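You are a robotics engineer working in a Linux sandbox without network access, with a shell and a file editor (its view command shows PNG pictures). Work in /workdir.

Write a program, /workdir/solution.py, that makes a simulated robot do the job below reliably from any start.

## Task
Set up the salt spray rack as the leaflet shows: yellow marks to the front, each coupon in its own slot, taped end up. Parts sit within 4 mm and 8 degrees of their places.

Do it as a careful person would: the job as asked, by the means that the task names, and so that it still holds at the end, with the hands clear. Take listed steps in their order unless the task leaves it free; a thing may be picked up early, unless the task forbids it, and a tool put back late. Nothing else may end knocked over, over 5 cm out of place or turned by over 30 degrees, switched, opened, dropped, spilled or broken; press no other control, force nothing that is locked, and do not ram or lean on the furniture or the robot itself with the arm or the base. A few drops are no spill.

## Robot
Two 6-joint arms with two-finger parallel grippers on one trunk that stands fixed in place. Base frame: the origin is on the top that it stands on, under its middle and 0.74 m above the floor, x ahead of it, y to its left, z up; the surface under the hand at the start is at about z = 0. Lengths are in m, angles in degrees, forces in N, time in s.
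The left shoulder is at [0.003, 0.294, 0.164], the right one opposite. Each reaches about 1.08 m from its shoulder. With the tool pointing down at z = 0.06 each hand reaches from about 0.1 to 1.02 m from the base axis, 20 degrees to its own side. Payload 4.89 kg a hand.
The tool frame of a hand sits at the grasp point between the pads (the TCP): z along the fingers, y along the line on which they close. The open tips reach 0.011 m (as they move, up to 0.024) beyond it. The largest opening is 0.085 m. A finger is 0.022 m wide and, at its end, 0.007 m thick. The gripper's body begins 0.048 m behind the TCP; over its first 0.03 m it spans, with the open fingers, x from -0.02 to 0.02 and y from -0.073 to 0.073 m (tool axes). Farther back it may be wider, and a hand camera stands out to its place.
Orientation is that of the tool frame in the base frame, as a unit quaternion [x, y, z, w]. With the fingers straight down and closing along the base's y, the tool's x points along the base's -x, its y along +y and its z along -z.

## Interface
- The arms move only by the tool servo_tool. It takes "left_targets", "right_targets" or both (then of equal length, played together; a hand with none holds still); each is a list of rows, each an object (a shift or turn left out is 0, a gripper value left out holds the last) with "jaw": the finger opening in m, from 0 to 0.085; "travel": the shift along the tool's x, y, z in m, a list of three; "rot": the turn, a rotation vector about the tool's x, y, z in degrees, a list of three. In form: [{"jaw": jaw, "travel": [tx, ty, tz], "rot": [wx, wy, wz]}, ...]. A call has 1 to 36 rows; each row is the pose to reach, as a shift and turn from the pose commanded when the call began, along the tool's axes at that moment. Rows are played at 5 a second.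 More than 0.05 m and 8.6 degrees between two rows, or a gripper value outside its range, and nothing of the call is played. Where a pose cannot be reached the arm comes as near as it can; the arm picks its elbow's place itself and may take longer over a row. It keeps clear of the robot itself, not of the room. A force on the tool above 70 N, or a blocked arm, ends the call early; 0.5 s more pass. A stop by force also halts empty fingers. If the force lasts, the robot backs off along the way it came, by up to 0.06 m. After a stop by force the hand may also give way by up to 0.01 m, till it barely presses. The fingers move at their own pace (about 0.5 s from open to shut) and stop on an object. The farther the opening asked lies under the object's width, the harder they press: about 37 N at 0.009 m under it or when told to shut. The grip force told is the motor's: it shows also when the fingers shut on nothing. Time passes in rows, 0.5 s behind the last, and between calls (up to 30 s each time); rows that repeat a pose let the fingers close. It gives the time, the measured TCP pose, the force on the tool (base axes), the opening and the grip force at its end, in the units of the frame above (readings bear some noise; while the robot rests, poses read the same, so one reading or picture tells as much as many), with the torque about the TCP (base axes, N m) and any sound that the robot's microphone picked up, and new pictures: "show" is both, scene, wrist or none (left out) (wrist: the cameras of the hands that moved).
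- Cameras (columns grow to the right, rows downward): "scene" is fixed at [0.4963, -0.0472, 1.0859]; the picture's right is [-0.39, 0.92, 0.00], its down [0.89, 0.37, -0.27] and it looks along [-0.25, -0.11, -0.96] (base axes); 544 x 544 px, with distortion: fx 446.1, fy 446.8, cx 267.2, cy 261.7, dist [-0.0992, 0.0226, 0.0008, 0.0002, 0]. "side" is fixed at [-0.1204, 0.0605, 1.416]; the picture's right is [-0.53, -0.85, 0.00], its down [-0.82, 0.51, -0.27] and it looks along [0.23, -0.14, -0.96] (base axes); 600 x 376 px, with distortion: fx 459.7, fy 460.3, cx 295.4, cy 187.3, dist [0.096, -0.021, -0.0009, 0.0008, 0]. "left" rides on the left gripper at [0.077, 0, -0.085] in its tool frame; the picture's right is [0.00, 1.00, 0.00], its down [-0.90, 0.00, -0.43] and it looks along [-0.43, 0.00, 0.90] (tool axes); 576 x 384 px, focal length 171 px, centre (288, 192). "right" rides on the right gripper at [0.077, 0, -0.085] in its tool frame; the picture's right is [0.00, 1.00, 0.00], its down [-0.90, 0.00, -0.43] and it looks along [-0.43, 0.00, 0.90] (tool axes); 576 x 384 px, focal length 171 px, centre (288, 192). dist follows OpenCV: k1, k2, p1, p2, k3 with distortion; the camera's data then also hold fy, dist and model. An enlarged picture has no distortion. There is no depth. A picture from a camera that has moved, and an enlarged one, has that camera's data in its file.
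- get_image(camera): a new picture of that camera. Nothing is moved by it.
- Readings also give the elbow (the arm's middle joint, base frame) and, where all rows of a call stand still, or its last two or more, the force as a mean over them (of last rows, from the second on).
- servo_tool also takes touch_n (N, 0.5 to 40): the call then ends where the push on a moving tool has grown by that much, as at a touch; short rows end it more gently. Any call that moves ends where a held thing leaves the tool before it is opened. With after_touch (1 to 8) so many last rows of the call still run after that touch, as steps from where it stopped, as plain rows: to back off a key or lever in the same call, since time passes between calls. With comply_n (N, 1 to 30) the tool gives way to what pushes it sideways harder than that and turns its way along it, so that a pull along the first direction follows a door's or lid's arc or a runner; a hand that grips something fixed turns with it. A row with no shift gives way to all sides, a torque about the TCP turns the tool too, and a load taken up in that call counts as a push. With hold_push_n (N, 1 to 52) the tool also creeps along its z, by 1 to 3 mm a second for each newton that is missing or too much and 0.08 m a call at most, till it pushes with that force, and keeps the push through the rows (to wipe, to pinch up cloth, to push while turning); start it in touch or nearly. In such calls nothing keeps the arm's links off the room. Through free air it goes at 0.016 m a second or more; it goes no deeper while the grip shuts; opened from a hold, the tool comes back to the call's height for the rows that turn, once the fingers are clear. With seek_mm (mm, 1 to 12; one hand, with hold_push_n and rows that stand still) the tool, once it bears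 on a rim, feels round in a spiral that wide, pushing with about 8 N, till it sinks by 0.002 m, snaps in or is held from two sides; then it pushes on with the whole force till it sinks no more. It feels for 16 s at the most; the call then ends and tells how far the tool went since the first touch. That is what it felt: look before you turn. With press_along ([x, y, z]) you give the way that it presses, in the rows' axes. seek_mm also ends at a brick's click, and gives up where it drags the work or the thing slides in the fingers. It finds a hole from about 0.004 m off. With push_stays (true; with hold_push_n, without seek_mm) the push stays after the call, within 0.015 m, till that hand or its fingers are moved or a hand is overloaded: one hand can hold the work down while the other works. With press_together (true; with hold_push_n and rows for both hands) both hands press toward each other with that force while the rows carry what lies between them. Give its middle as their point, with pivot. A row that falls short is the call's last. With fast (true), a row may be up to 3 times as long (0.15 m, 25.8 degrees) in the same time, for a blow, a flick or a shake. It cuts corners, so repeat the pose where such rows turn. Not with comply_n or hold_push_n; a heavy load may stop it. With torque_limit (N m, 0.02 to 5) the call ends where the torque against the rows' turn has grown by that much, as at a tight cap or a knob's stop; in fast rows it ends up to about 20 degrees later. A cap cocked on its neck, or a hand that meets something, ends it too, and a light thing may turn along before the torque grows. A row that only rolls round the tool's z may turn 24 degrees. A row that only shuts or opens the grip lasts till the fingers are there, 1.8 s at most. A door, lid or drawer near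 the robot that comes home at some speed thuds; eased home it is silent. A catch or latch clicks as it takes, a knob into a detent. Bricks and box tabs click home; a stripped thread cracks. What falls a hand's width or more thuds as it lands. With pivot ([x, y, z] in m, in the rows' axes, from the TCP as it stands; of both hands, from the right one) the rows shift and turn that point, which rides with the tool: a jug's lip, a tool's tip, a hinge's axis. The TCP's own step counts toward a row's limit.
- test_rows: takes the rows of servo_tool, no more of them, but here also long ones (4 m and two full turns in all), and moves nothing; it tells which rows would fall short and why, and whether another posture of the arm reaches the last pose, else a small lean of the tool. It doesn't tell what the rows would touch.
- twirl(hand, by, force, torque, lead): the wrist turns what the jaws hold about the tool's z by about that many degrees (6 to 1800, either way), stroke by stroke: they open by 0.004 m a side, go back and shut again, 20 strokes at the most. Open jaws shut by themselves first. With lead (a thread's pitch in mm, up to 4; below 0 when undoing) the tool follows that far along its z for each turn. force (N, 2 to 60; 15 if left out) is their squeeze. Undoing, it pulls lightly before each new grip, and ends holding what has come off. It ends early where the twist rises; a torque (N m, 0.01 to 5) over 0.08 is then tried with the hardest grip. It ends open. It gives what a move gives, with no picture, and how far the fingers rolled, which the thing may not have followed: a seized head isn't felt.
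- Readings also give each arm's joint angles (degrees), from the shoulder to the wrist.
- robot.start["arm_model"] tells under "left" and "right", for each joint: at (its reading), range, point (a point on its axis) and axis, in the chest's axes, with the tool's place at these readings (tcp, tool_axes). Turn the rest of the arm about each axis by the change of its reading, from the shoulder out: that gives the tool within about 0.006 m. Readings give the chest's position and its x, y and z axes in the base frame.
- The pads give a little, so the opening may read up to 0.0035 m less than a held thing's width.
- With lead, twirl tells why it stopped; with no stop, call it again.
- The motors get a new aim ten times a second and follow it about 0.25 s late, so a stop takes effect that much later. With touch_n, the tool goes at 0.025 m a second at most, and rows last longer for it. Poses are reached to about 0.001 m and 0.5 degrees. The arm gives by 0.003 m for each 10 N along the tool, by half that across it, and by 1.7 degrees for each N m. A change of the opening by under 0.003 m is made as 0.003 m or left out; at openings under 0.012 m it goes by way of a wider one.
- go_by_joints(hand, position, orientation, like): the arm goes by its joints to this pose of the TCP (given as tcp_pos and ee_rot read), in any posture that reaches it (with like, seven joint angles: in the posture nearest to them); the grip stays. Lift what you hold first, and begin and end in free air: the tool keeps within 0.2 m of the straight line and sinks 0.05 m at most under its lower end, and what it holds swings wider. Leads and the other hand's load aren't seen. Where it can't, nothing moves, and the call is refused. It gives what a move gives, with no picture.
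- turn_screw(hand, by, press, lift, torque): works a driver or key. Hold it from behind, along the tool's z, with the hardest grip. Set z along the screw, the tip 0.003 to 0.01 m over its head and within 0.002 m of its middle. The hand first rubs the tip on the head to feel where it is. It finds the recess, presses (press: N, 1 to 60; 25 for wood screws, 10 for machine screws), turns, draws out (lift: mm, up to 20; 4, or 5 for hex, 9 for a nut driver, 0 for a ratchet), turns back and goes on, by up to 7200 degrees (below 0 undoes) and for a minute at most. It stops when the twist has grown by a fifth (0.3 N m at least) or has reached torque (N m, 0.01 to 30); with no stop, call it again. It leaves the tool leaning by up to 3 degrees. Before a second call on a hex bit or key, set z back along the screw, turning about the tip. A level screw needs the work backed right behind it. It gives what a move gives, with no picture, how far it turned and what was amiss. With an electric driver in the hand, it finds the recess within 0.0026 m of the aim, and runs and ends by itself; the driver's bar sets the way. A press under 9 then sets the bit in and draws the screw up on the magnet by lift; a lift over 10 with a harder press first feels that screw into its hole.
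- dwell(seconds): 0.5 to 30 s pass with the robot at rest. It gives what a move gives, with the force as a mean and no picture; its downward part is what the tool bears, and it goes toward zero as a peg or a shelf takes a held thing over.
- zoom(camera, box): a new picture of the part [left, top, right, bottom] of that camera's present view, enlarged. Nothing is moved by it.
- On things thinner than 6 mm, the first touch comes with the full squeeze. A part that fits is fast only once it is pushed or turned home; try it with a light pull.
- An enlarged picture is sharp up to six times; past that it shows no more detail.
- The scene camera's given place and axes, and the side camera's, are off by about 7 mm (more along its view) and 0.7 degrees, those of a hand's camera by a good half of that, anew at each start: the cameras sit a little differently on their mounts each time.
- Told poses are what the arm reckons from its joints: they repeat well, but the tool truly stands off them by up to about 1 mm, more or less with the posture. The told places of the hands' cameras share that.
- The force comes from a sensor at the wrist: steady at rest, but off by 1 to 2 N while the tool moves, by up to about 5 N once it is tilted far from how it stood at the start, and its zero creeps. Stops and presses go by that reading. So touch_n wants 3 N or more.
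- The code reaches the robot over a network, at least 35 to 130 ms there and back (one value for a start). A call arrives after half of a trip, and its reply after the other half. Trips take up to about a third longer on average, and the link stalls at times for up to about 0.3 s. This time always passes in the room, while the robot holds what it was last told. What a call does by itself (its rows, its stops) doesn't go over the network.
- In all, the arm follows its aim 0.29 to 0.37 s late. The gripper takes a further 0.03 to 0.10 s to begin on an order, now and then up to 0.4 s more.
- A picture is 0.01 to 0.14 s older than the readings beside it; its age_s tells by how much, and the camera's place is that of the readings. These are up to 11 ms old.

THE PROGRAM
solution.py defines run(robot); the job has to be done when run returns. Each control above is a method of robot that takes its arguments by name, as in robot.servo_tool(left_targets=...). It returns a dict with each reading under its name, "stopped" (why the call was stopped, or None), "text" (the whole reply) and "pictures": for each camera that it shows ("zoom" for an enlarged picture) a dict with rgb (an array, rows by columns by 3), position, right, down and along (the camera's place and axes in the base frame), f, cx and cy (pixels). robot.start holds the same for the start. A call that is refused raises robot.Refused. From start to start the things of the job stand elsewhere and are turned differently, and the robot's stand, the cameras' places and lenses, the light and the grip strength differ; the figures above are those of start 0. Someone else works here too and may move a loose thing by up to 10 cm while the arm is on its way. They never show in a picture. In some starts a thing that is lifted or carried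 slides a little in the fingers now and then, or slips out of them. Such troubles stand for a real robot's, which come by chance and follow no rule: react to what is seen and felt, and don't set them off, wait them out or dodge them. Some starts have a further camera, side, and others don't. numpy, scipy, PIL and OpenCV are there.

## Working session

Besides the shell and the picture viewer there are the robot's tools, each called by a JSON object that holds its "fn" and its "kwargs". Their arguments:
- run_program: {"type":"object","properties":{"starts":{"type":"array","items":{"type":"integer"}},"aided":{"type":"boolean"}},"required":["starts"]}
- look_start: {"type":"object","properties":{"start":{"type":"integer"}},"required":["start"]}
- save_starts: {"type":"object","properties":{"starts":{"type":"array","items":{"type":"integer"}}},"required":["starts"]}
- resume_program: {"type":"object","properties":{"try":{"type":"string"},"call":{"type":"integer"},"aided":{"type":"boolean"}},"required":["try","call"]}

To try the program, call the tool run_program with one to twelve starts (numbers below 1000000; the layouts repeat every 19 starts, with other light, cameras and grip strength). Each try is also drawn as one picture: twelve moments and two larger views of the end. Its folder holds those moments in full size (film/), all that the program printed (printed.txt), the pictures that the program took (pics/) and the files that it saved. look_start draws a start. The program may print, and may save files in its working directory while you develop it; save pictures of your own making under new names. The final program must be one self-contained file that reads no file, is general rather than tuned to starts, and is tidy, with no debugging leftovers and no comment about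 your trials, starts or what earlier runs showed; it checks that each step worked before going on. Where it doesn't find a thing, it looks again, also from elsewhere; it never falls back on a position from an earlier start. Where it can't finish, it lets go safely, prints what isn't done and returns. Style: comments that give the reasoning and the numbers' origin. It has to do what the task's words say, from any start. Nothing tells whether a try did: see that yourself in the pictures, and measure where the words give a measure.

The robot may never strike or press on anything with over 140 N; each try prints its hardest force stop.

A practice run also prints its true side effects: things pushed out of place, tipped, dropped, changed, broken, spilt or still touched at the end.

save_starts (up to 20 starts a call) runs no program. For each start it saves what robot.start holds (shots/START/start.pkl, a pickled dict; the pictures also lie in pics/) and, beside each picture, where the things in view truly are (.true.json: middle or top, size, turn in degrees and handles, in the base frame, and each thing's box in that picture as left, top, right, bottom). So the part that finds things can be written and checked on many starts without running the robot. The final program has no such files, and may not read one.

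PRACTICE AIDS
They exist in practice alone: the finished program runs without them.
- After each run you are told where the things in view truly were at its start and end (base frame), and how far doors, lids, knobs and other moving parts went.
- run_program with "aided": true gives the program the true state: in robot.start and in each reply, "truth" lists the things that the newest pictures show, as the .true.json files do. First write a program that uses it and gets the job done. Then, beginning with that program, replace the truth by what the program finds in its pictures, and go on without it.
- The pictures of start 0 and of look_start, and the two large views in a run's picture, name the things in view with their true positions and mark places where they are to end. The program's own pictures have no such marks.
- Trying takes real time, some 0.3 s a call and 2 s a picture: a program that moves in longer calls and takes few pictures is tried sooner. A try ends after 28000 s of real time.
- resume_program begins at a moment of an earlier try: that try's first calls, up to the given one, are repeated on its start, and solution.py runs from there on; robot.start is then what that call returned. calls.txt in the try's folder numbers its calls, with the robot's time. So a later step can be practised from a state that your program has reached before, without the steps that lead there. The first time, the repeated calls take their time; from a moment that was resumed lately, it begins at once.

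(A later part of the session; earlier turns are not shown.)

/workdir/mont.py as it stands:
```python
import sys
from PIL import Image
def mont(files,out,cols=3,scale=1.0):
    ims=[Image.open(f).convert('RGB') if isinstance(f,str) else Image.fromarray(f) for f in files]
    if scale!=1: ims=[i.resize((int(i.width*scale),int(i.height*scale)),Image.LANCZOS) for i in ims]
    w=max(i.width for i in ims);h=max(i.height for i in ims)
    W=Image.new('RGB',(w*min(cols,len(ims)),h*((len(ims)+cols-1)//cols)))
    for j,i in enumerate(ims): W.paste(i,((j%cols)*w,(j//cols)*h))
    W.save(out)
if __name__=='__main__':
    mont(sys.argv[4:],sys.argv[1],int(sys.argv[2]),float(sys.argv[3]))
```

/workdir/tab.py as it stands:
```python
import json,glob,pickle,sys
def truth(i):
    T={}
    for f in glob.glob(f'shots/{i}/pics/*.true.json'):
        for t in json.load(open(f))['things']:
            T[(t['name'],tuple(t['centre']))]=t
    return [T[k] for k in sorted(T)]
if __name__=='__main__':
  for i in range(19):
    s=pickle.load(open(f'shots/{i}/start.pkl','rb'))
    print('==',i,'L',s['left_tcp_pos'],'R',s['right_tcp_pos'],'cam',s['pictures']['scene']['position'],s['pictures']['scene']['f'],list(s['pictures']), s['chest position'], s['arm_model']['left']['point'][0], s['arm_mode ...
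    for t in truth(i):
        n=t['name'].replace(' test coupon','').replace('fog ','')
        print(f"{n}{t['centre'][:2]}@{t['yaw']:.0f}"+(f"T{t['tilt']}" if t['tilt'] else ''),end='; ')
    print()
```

View /workdir/v/a.png

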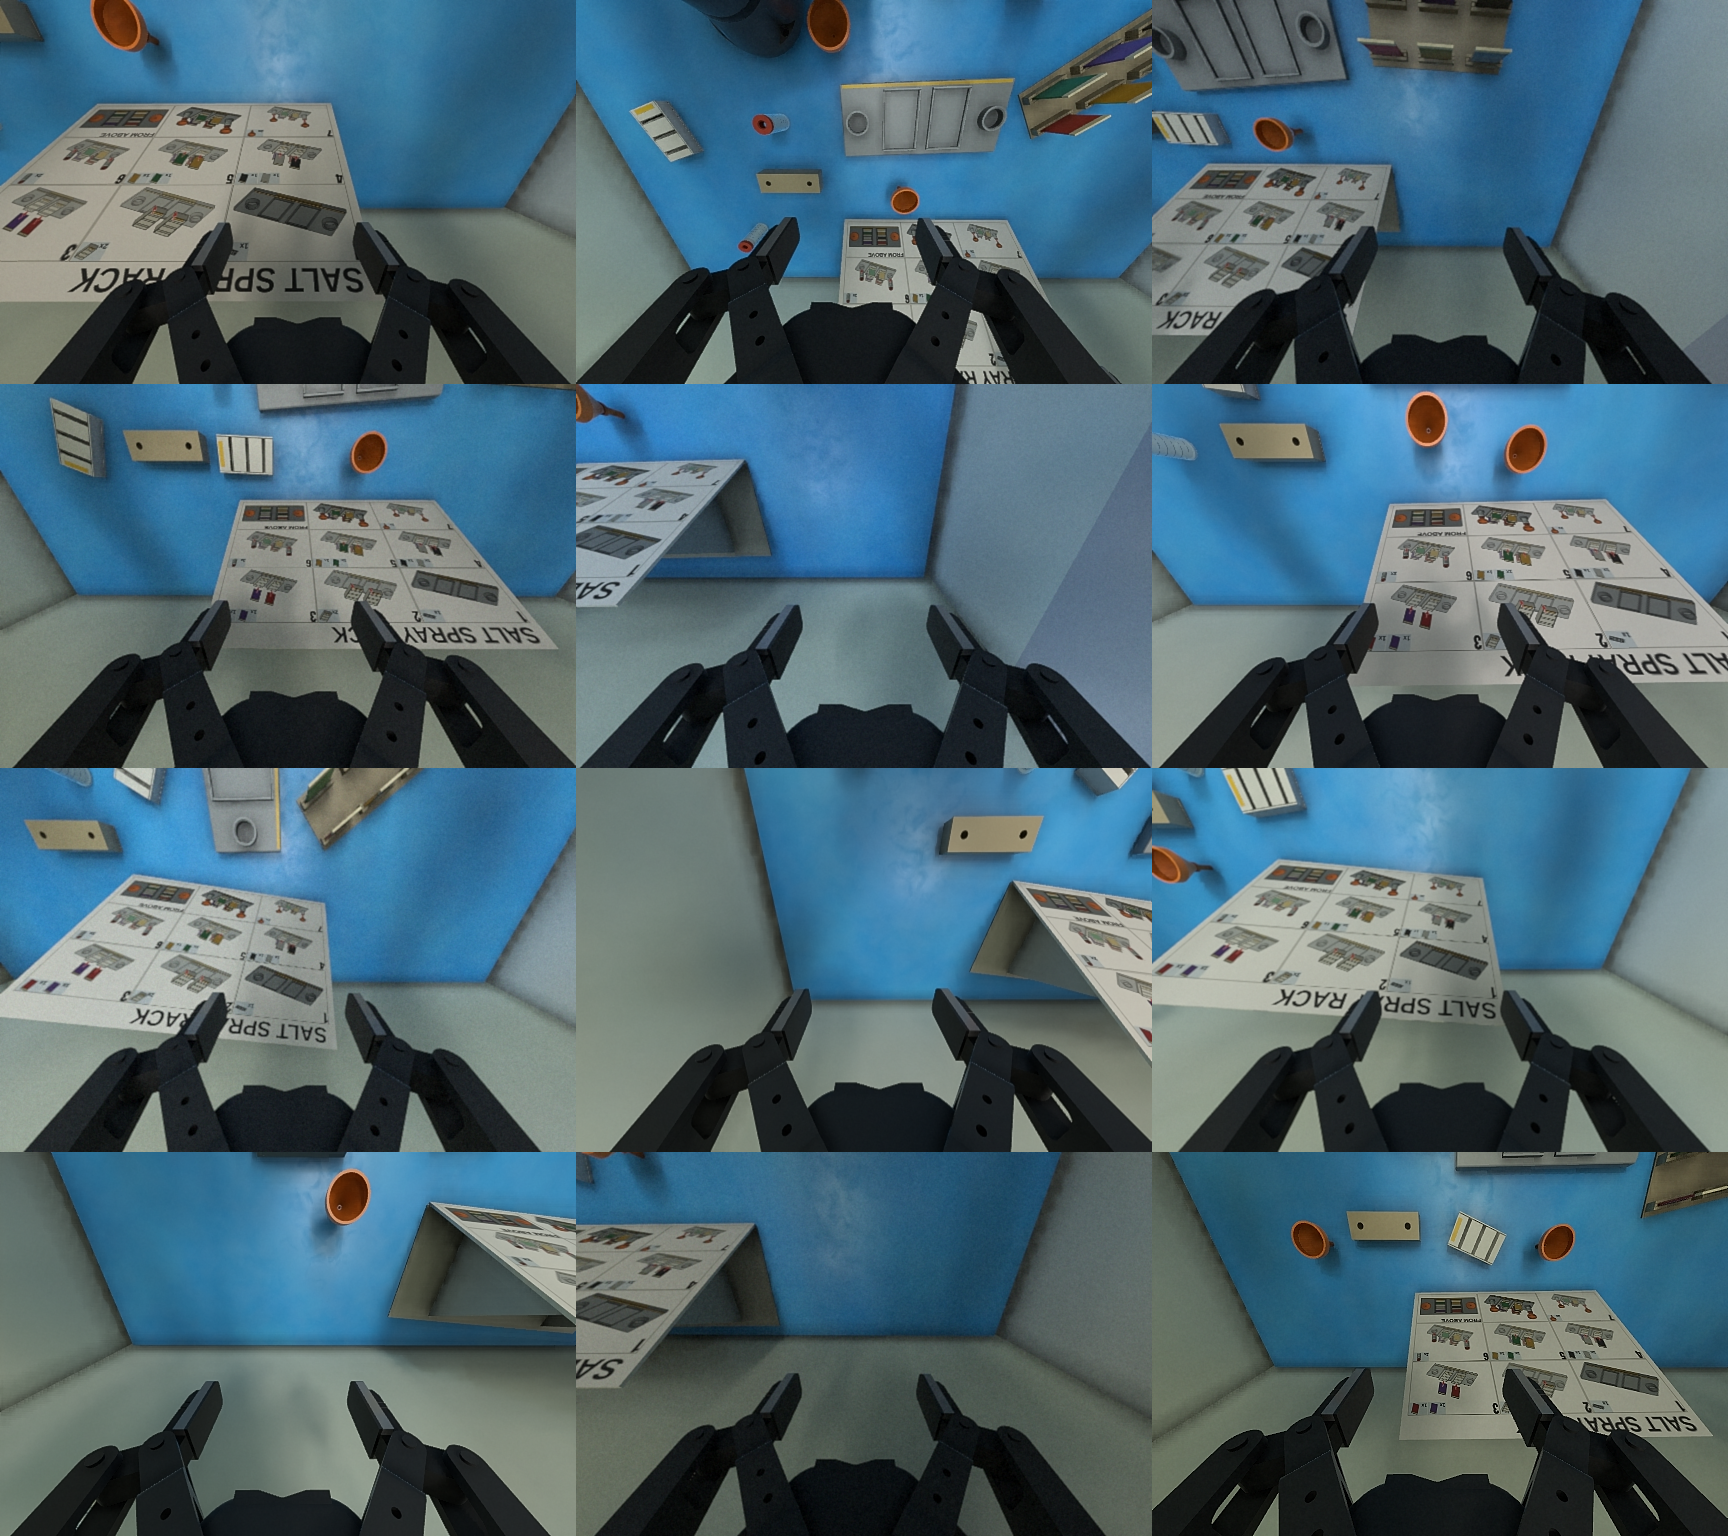

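```bash
cd /workdir && python3 -c "
from dev import *
L=pickle.load(open('runs/003_start12/e1.pkl','rb'))
print([(i,l['tag']) for i,l in enumerate(L)])
g=lambda t:[l['pic']['rgb'] for l in L if l['tag'].startswith(t)]
mont([g('base')[0],g('base')[4],g('comb')[0],g('comb')[2],g('funnel')[0],g('funnel')[1],g('coll')[0],g('coll')[1],g('stand')[0],g('stand')[2],g('stand')[3],g('stand')[5]],'v/b.png',3)
"; cat shots/0/pics/000_right.true.json | head -c 1500; cat runs/003_start12/calls.txt | head -30
```

```text
[(0, 'base'), (1, 'base'), (2, 'base'), (3, 'base'), (4, 'base'), (5, 'base'), (6, 'base'), (7, 'base'), (8, 'base'), (9, 'base'), (10, 'base'), (11, 'base'), (12, 'base'), (13, 'base'), (14, 'base'), (15, 'base'), (16, 'base'), (17, 'base'), (18, 'base'), (19, 'base'), (20, 'base'), (21, 'comb'), (22, 'comb'), (23, 'comb'), (24, 'comb'), (25, 'comb'), (26, 'comb'), (27, 'comb'), (28, 'funnel'), (29, 'funnel'), (30, 'funnel'), (31, 'funnel'), (32, 'coll'), (33, 'coll'), (34, 'coll'), (35, 'stand'), (36, 'stand'), (37, 'stand'), (38, 'stand'), (39, 'stand'), (40, 'stand'), (41, 'stand'), (42, 'stand'), (43, 'stand'), (44, 'stand'), (45, 'stand'), (46, 'stand'), (47, 'grip90_0.085'), (48, 'grip90_0.085'), (49, 'grip90_0.058'), (50, 'grip90_0.058'), (51, 'grip90_0.032'), (52, 'grip90_0.032'), (53, 'grip90_0.012'), (54, 'grip90_0.012'), (55, 'grip90_0.0'), (56, 'grip90_0.0'), (57, 'grip0_0.085'), (58, 'grip0_0.058'), (59, 'grip0_0.032'), (60, 'grip0_0.012'), (61, 'grip0_0.0'), (62, 'mast')]
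{"time_s": 0.0, "things": [{"name": "salt rack base", "centre": [0.234, -0.136, 0.017], "size": [0.31, 0.13, 0.034], "yaw": -88.0, "tilt": 0, "foot_top_z": [0.0, 0.034], "box": [264, 78, 439, 156]}, {"name": "brass test coupon", "centre": [0.189, 0.184, 0.042], "size": [0.05, 0.003, 0.075], "yaw": -54.0, "tilt": 0, "foot_top_z": [0.004, 0.079], "box": [512, 81, 576, 104]}, {"name": "black test coupon", "centre": [0.086, 0.21, 0.042], "size": [0.05, 0.003, 0.075], "yaw": -54.0, "tilt": 0, "foot_top_z": [0.004, 0.079], "box": [566, 23, 576, 31]}, {"name": "red test coupon", "centre": [0.237, 0.118, 0.042], "size": [0.05, 0.003, 0.075], "yaw": -54.0, "tilt": 0, "foot_top_z": [0.004, 0.079], "box": [464, 114, 535, 136]}, {"name": "green test coupon", "centre": [0.182, 0.078, 0.042], "size": [0.05, 0.003, 0.075], "yaw": -54.0, "tilt": 0, "foot_top_z": [0.004, 0.079], "box": [456, 72, 531, 100]}, {"name": "nickel test coupon", "centre": [0.141, 0.25, 0.042], "size": [0.05, 0.003, 0.075], "yaw": -54.0, "tilt": 0, "foot_top_z": [0.004, 0.079], "box": [566, 66, 576, 73]}, {"name": "purple test coupon", "centre": [0.134, 0.144, 0.042], "size": [0.05, 0.003, 0.075], "yaw": -54.0, "tilt": 0, "foot_top_z": [0.004, 0.079], "box": [507, 36, 576, 68]}, {"name": "slotted comb", "centre": [0.26, -0.638, 0.013], "size": [0.058, 0.1, 0.026], "yaw": -72.0, "tilt": 0, "foot_top_z": [0.0, 0.026], "box": [54, 100, 128, 162]}, {"name": "fog collector", "centre": [0.502, -0.52, 0.038], "size": [0.032,1 1.1 s servo_tool
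2 2.0 s servo_tool
3 4.1 s servo_tool
4 5.2 s servo_tool
5 8.5 s servo_tool
6 9.6 s servo_tool
7 9.6 s zoom
8 9.6 s zoom
9 9.7 s zoom
10 10.8 s servo_tool
11 12.3 s servo_tool
12 13.4 s servo_tool
13 13.4 s zoom
14 13.5 s zoom
15 13.5 s zoom
16 14.6 s servo_tool
17 17.9 s servo_tool
18 19.0 s servo_tool
19 19.0 s zoom
20 19.1 s zoom
21 19.1 s zoom
22 20.2 s servo_tool
23 22.7 s servo_tool
24 23.8 s servo_tool
25 23.8 s zoom
26 23.9 s zoom
27 23.9 s zoom
28 25.0 s servo_tool
29 29.1 s servo_tool
30 32.6 s servo_tool
```

View /workdir/v/b.png

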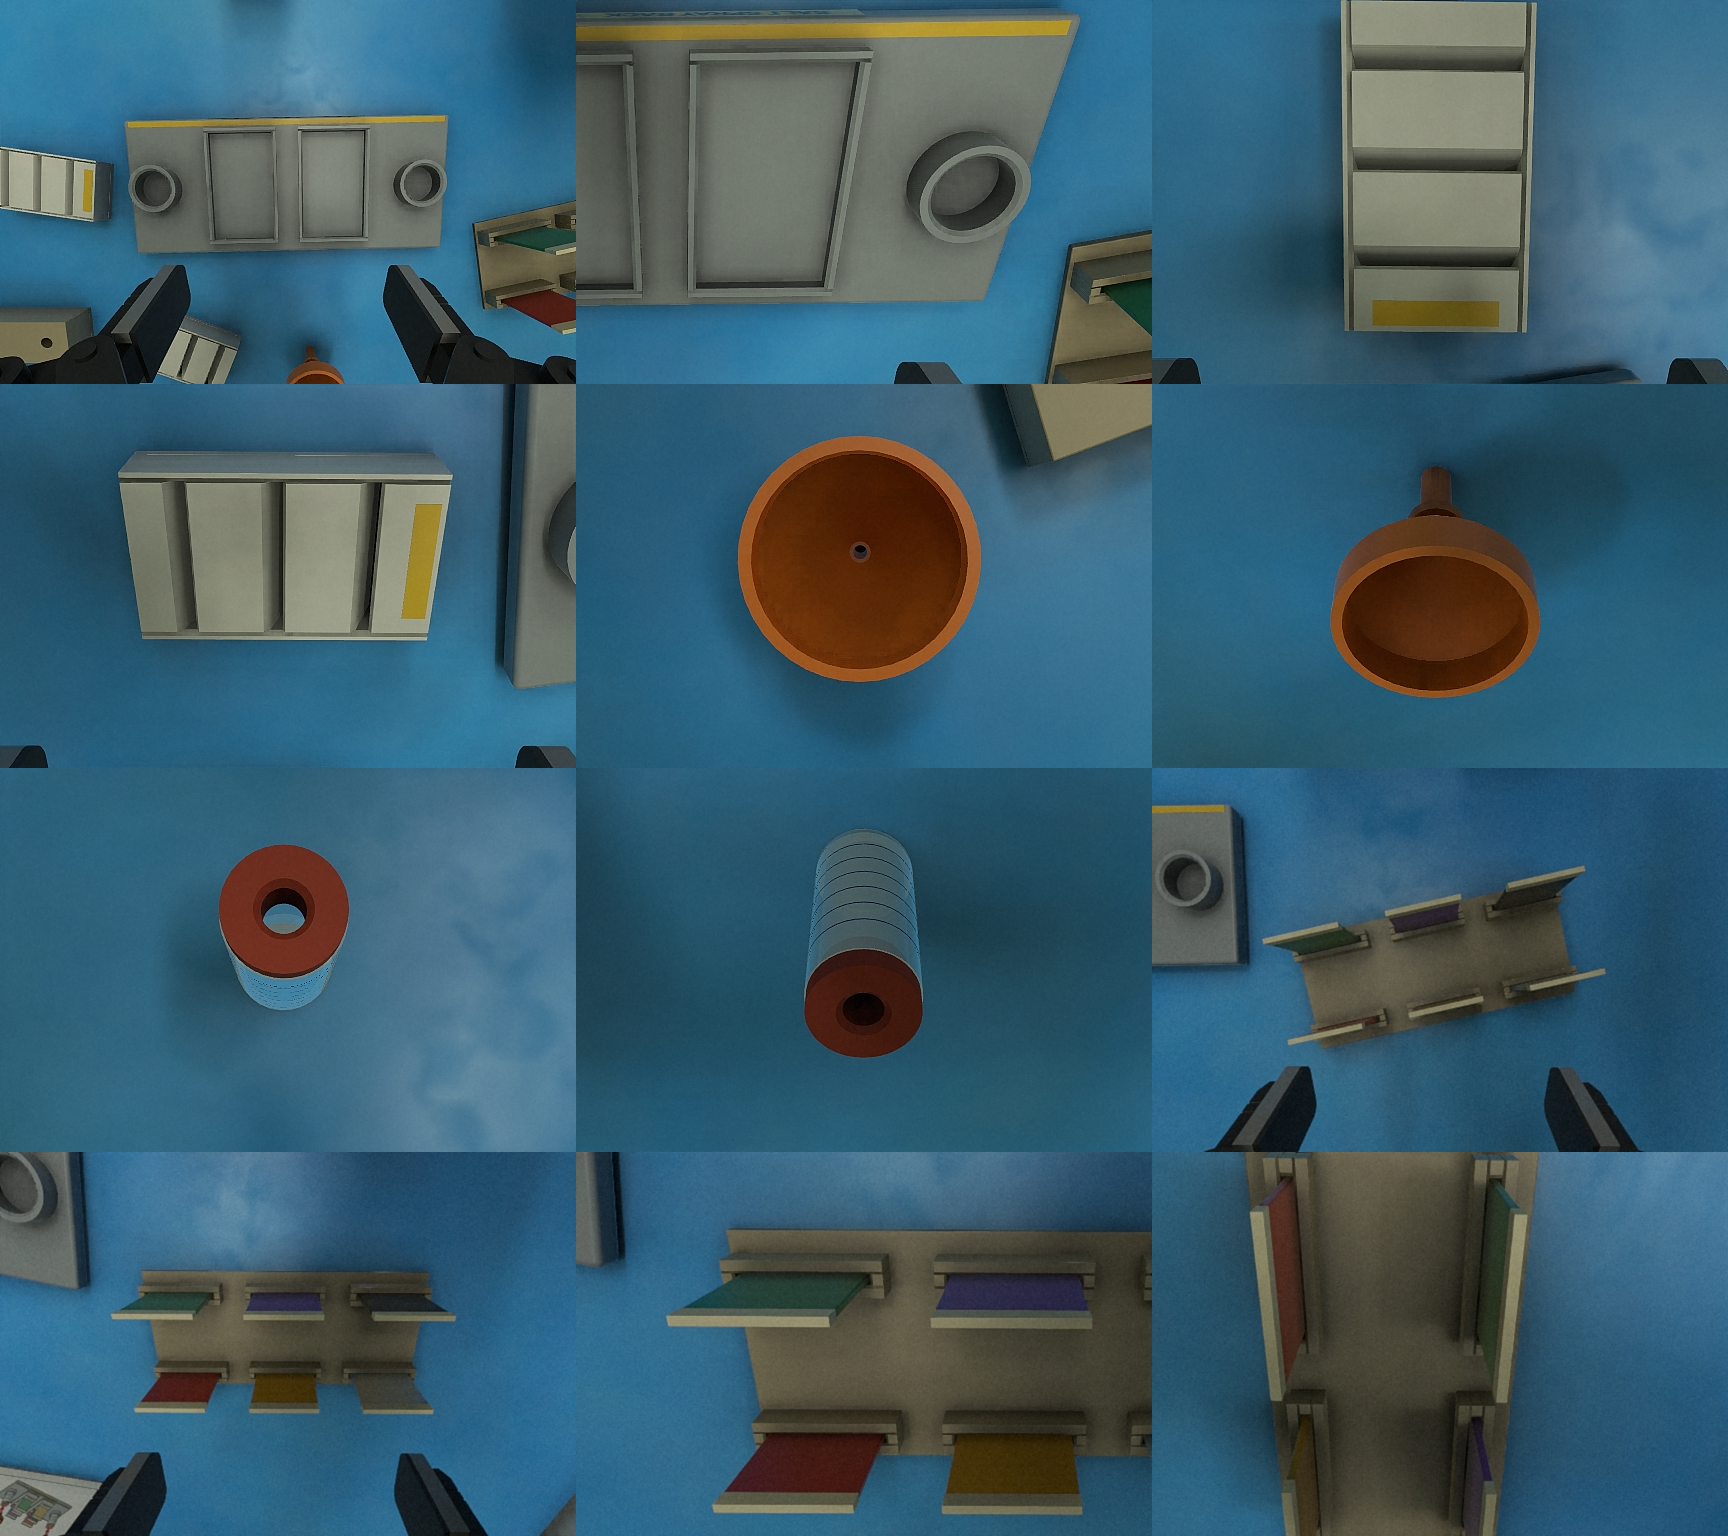

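```bash
cd /workdir && python3 - <<'E'
import pickle,numpy as np
L=pickle.load(open('runs/004_start12/e2.pkl','rb'))
print(type(L),len(L)); print(L[0] if not isinstance(L,dict) else list(L)[:5])
E
cat e2.py; ls runs/003_start12/pics | head; cat runs/003_start12/printed.txt | head -40; cat tab.py
```

```text
<class 'list'> 260
(array([[-0.88064038,  0.41937421, -0.22044908,  0.139374  ],
       [ 0.47131312,  0.82290787, -0.31731149, -0.12575888],
       [ 0.04833703, -0.38333785, -0.92234246,  0.04874075],
       [ 0.        ,  0.        ,  0.        ,  1.        ]]), array([[ 50.43698215,   0.32975647, 134.9471235 , 112.61871917,
         91.84263474,  78.40865849]]), [np.float64(0.05), np.float64(0.05), np.float64(0.019714003696399397), np.float64(0.05)], {'stopped': None, 'text': 'every row is in reach', 'every row is in reach': '', 'truth': [{'name': 'salt rack base', 'centre': [0.254, 0.025, 0.017], 'size': [0.31, 0.13, 0.034], 'yaw': -89.0, 'tilt': 0, 'foot_top_z': [0.0, 0.034]}, {'name': 'brass test coupon', 'centre': [0.349, 0.354, 0.042], 'size': [0.05, 0.003, 0.075], 'yaw': -77.0, 'tilt': 0, 'foot_top_z': [0.004, 0.079]}, {'name': 'black test coupon', 'centre': [0.264, 0.419, 0.042], 'size': [0.05, 0.003, 0.075], 'yaw': -77.0, 'tilt': 0, 'foot_top_z': [0.004, 0.079]}, {'name': 'red test coupon', 'centre': [0.367, 0.274, 0.042], 'size': [0.05, 0.003, 0.075], 'yaw': -77.0, 'tilt': 0, 'foot_top_z': [0.004, 0.079]}, {'name': 'green test coupon', 'centre': [0.301, 0.259, 0.042], 'size': [0.05, 0.003, 0.075], 'yaw': -77.0, 'tilt': 0, 'foot_top_z': [0.004, 0.079]}, {'name': 'nickel test coupon', 'centre': [0.331, 0.434, 0.042], 'size': [0.05, 0.003, 0.075], 'yaw': -77.0, 'tilt': 0, 'foot_top_z': [0.004, 0.079]}, {'name': 'purple test coupon', 'centre': [0.283, 0.339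, 0.042], 'size': [0.05, 0.003, 0.075], 'yaw': -77.0, 'tilt': 0, 'foot_top_z': [0.004, 0.079]}, {'name': 'slotted comb', 'centre': [0.253, -0.208, 0.013], 'size': [0.058, 0.1, 0.026], 'yaw': 172.0, 'tilt': 0, 'foot_top_z': [0.0, 0.026]}, {'name': 'fog collector', 'centre': [0.137, -0.292, 0.038], 'size': [0.032, 0.032, 0.075], 'yaw': -56.0, 'tilt': 0, 'foot_top_z': [0.0, 0.075]}, {'name': 'fog funnel', 'centre': [0.44, 0.051, 0.036], 'size': [0.056, 0.055, 0.072], 'yaw': -42.0, 'tilt': 0, 'foot_top_z': [0.0, 0.072]}, {'name': 'slotted comb', 'centre': [0.43, -0.083, 0.013], 'size': [0.058, 0.1, 0.026], 'yaw': -22.0, 'tilt': 0, 'foot_top_z': [0.0, 0.026]}, {'name': 'fog collector', 'centre': [0.27, -0.422, 0.038], 'size': [0.032, 0.032, 0.075], 'yaw': -171.0, 'tilt': 0, 'foot_top_z': [0.0, 0.075]}, {'name': 'fog funnel', 'centre': [0.437, -0.383, 0.036], 'size': [0.056, 0.055, 0.072], 'yaw': 124.0, 'tilt': 0, 'foot_top_z': [0.0, 0.072]}, {'name': 'funnel rest', 'centre': [0.41, -0.26, 0.017], 'size': [0.13, 0.044, 0.034], 'yaw': -90.0, 'tilt': 0, 'foot_top_z': [0.0, 0.034]}, {'name': 'coupon stand', 'centre': [0.316, 0.346, 0.01], 'size': [0.23, 0.1, 0.02], 'yaw': -77.0, 'tilt': 0, 'foot_top_z': [0.0, 0.02]}, {'name': 'leaflet', 'centre': [0.628, -0.001, 0.133], 'size': [0.42, 0.193, 0.265], 'yaw': -89.0, 'tilt': 0, 'foot_top_z': [0.0, 0.265]}]})

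def run(robot):
    import pickle
    b=Bot(robot);rng=np.random.default_rng(1);out=[]
    b.line('left',shift(z=0.35-b.T('left')[2,3])@b.T('left'));b.line('right',shift(z=0.35-b.T('right')[2,3])@b.T('right'))
    b.jmove('left',shift(0.45,0.45,0.35)@DOWN)
    # steadiness of told tool and camera
    for p,y in(((.4,-.2,.3),0),((.3,.0,.2),60),((.35,-.4,.2),-70),((.2,-.05,.2),150)):
        b.jmove('right',shift(*p)@turn('z',y)@DOWN)
        for k in range(3):
            r=b.call('servo_tool',right_targets=[{}],show='wrist') if k==2 else b.call('get_image',camera='right')
            pc=r['pictures']['right'];C=pose(pc['position'],np.column_stack([pc['right'],pc['down'],pc['along']]));D=inv(b.T('right'))@C
            F=skeleton('right',np.delete(b.st['right_joint angles'],2))[0][0]
            print(k,b.T('right')[:3,3],C[:3,3],D[:3,3].round(4),(inv(F)@C)[:3,3].round(4),Rotation.from_matrix(D[:3,:3]).as_euler('ZXY',degrees=True).round(2),sorted(r)[:3])
            b.call('dwell',seconds=.5)
    b.jmove('right',shift(.3,-.2,.3)@DOWN)
    T0=b.T('right');n=0
    while n<260:
        if n<180: p=[rng.uniform(-.05,.32),rng.uniform(-.62,-.1),rng.uniform(.03,.16)]
        elif n<220: p=[rng.uniform(-.05,.16),rng.uniform(-.15,.15),rng.uniform(.03,.16)]
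        else: p=[rng.uniform(.05,.3),rng.uniform(.15,.4),rng.uniform(.03,.16)]
        T=shift(*p)@small([0,0,0,*rng.normal(0,.25,2),0])@turn('z',rng.uniform(-180,180))@DOWN
        q=solve_arm('right',T)
        if np.isnan(q).any(): continue
        _,links=skeleton('right',q);H=carried(T[None],hand_spheres(.085));P,r=link_spheres(links)
        ol=arm_solids('left',np.delete(b.st['left_joint angles'],2),hand_spheres(.085))
        c=[to_links(links,[0,1,2,4],*H)[0],to_links(links,[0,1,2],P[:,LINK_OF>=5],r[LINK_OF>=5])[0],min(clearance(MAST,*H)[0],clearance(MAST,P,r)[0]),min(clearance(ol,*H)[0],clearance(ol,P,r)[0])]
        if not -0.02<min(c)<0.045: continue
        up=solve_arm('right',shift(z=.15)@T)
        if np.isnan(up).any(): continue
        Ts=list(skeleton('right',np.linspace(solve_arm('right',T0)[0],up[0],12)[1:])[0])+[shift(z=.1)@T,shift(z=.05)@T,T]
        rows=[dict(travel=(inv(T0)@A)[:3,3].tolist(),rot=rotvec(inv(T0)@A).tolist()) for A in Ts]
        try: r=robot.test_rows(right_targets=rows)
        except robot.Refused as e: print('refused',e);n+=1;continue
        out.append((T,q,c,{k:v for k,v in r.items() if k!='pictures'}));n+=1
    pickle.dump(out,open('e2.pkl','wb'))
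000_left.json
000_left.png
000_right.json
000_right.png
000_scene.json
000_scene.png
000_side.json
000_side.png
008_zoom.json
008_zoom.png
time_s: 2.0
left_tcp_pos: [0.6691, 0.3974, 0.3496]
left_ee_rot: [0.0, 1.0, 0.0, 0.001]
left_contact_force: [0.3, 0.2, 0.1]
left_torque: [-0.05, 0.04, -0.01]
left_gripper_width: 0.0851
left_grasp_force: 0.0
left_joint angles: [-10.6, 14.0, 0.0, 73.8, 87.9, 90.0, -10.5]
left_elbow: [0.162, 0.4319, 0.576]
right_tcp_pos: [0.5385, -0.1575, 0.3501]
right_ee_rot: [0.0, 1.0, 0.0, 0.0]
right_contact_force: [1.0, -0.2, -0.1]
right_torque: [0.04, 0.13, -0.01]
right_gripper_width: 0.0851
right_grasp_force: 0.0
right_joint angles: [14.5, 5.0, 0.0, 84.3, 89.3, 90.0, 14.5]
right_elbow: [0.094, -0.4039, 0.587]
right joints allow a turn about the tool's z of: [160.0, -190.0]
chest position: [0.0, -0.0, 0.164]
chest axes: [[1.0, 0.0, 0.0], [0.0, 1.0, 0.0], [0.0, 0.0, 1.0]]
base (np.float64(0.0011937527899049327), np.float64(0.14226385731035648))
base (np.float64(0.0005056780610365983), np.float64(0.3538025033194551))
base (np.float64(0.00047002668961047903), np.float64(0.2524089606970701))
base (np.float64(0.0013848264433924465), np.float64(0.3953209089968641))
base (np.float64(0.0005258771506892707), np.float64(0.15538726180202034))
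base (np.float64(0.00031286685576089343), np.float64(0.24533238940314106))
base (np.float64(0.0006177375958419475), np.float64(0.1897245856568309))
comb (np.float64(0.0009962199930446992), np.float64(0.41133798192365856))
comb (np.float64(0.0009455634526469361), np.float64(0.2818927003186161))
comb (np.float64(0.0005736846160614293), np.float64(0.1805531571403971))
comb (np.float64(0.0003216571694051375), np.float64(0.2926413737982874))
comb (np.float64(0.0007927405076751646), np.float64(0.19915869575479864))
comb (np.float64(0.0007245335348711813), np.float64(0.33579790994985964))
comb (np.float64(0.03905937243342224), np.float64(0.11895347690353043))
funnel (np.float64(0.0007193056491449794), np.float64(0.2833203271175263))
funnel (np.float64(0.0010116531984948516), np.float64(0.12559138520754398))
funnel (np.float64(0.00037363840334340525), np.float64(0.2573407071631146))
funnel (np.float64(0.0005696752396504579), np.float64(0.177162945134478))
coll (np.float64(0.000637020349232875), np.float64(0.29914018317346))
coll (np.float64(0.0011876080260364815), np.float64(0.24823575026539818))
import json,glob,pickle,sys
def truth(i):
    T={}
    for f in glob.glob(f'shots/{i}/pics/*.true.json'):
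        for t in json.load(open(f))['things']:
            T[(t['name'],tuple(t['centre']))]=t
    return [T[k] for k in sorted(T)]
if __name__=='__main__':
  for i in range(19):
    s=pickle.load(open(f'shots/{i}/start.pkl','rb'))
    print('==',i,'L',s['left_tcp_pos'],'R',s['right_tcp_pos'],'cam',s['pictures']['scene']['position'],s['pictures']['scene']['f'],list(s['pictures']), s['chest position'], s['arm_model']['left']['point'][0], s['arm_model']['right']['point'][0])
    for t in truth(i):
        n=t['name'].replace(' test coupon','').replace('fog ','')
        print(f"{n}{t['centre'][:2]}@{t['yaw']:.0f}"+(f"T{t['tilt']}" if t['tilt'] else ''),end='; ')
    print()
```

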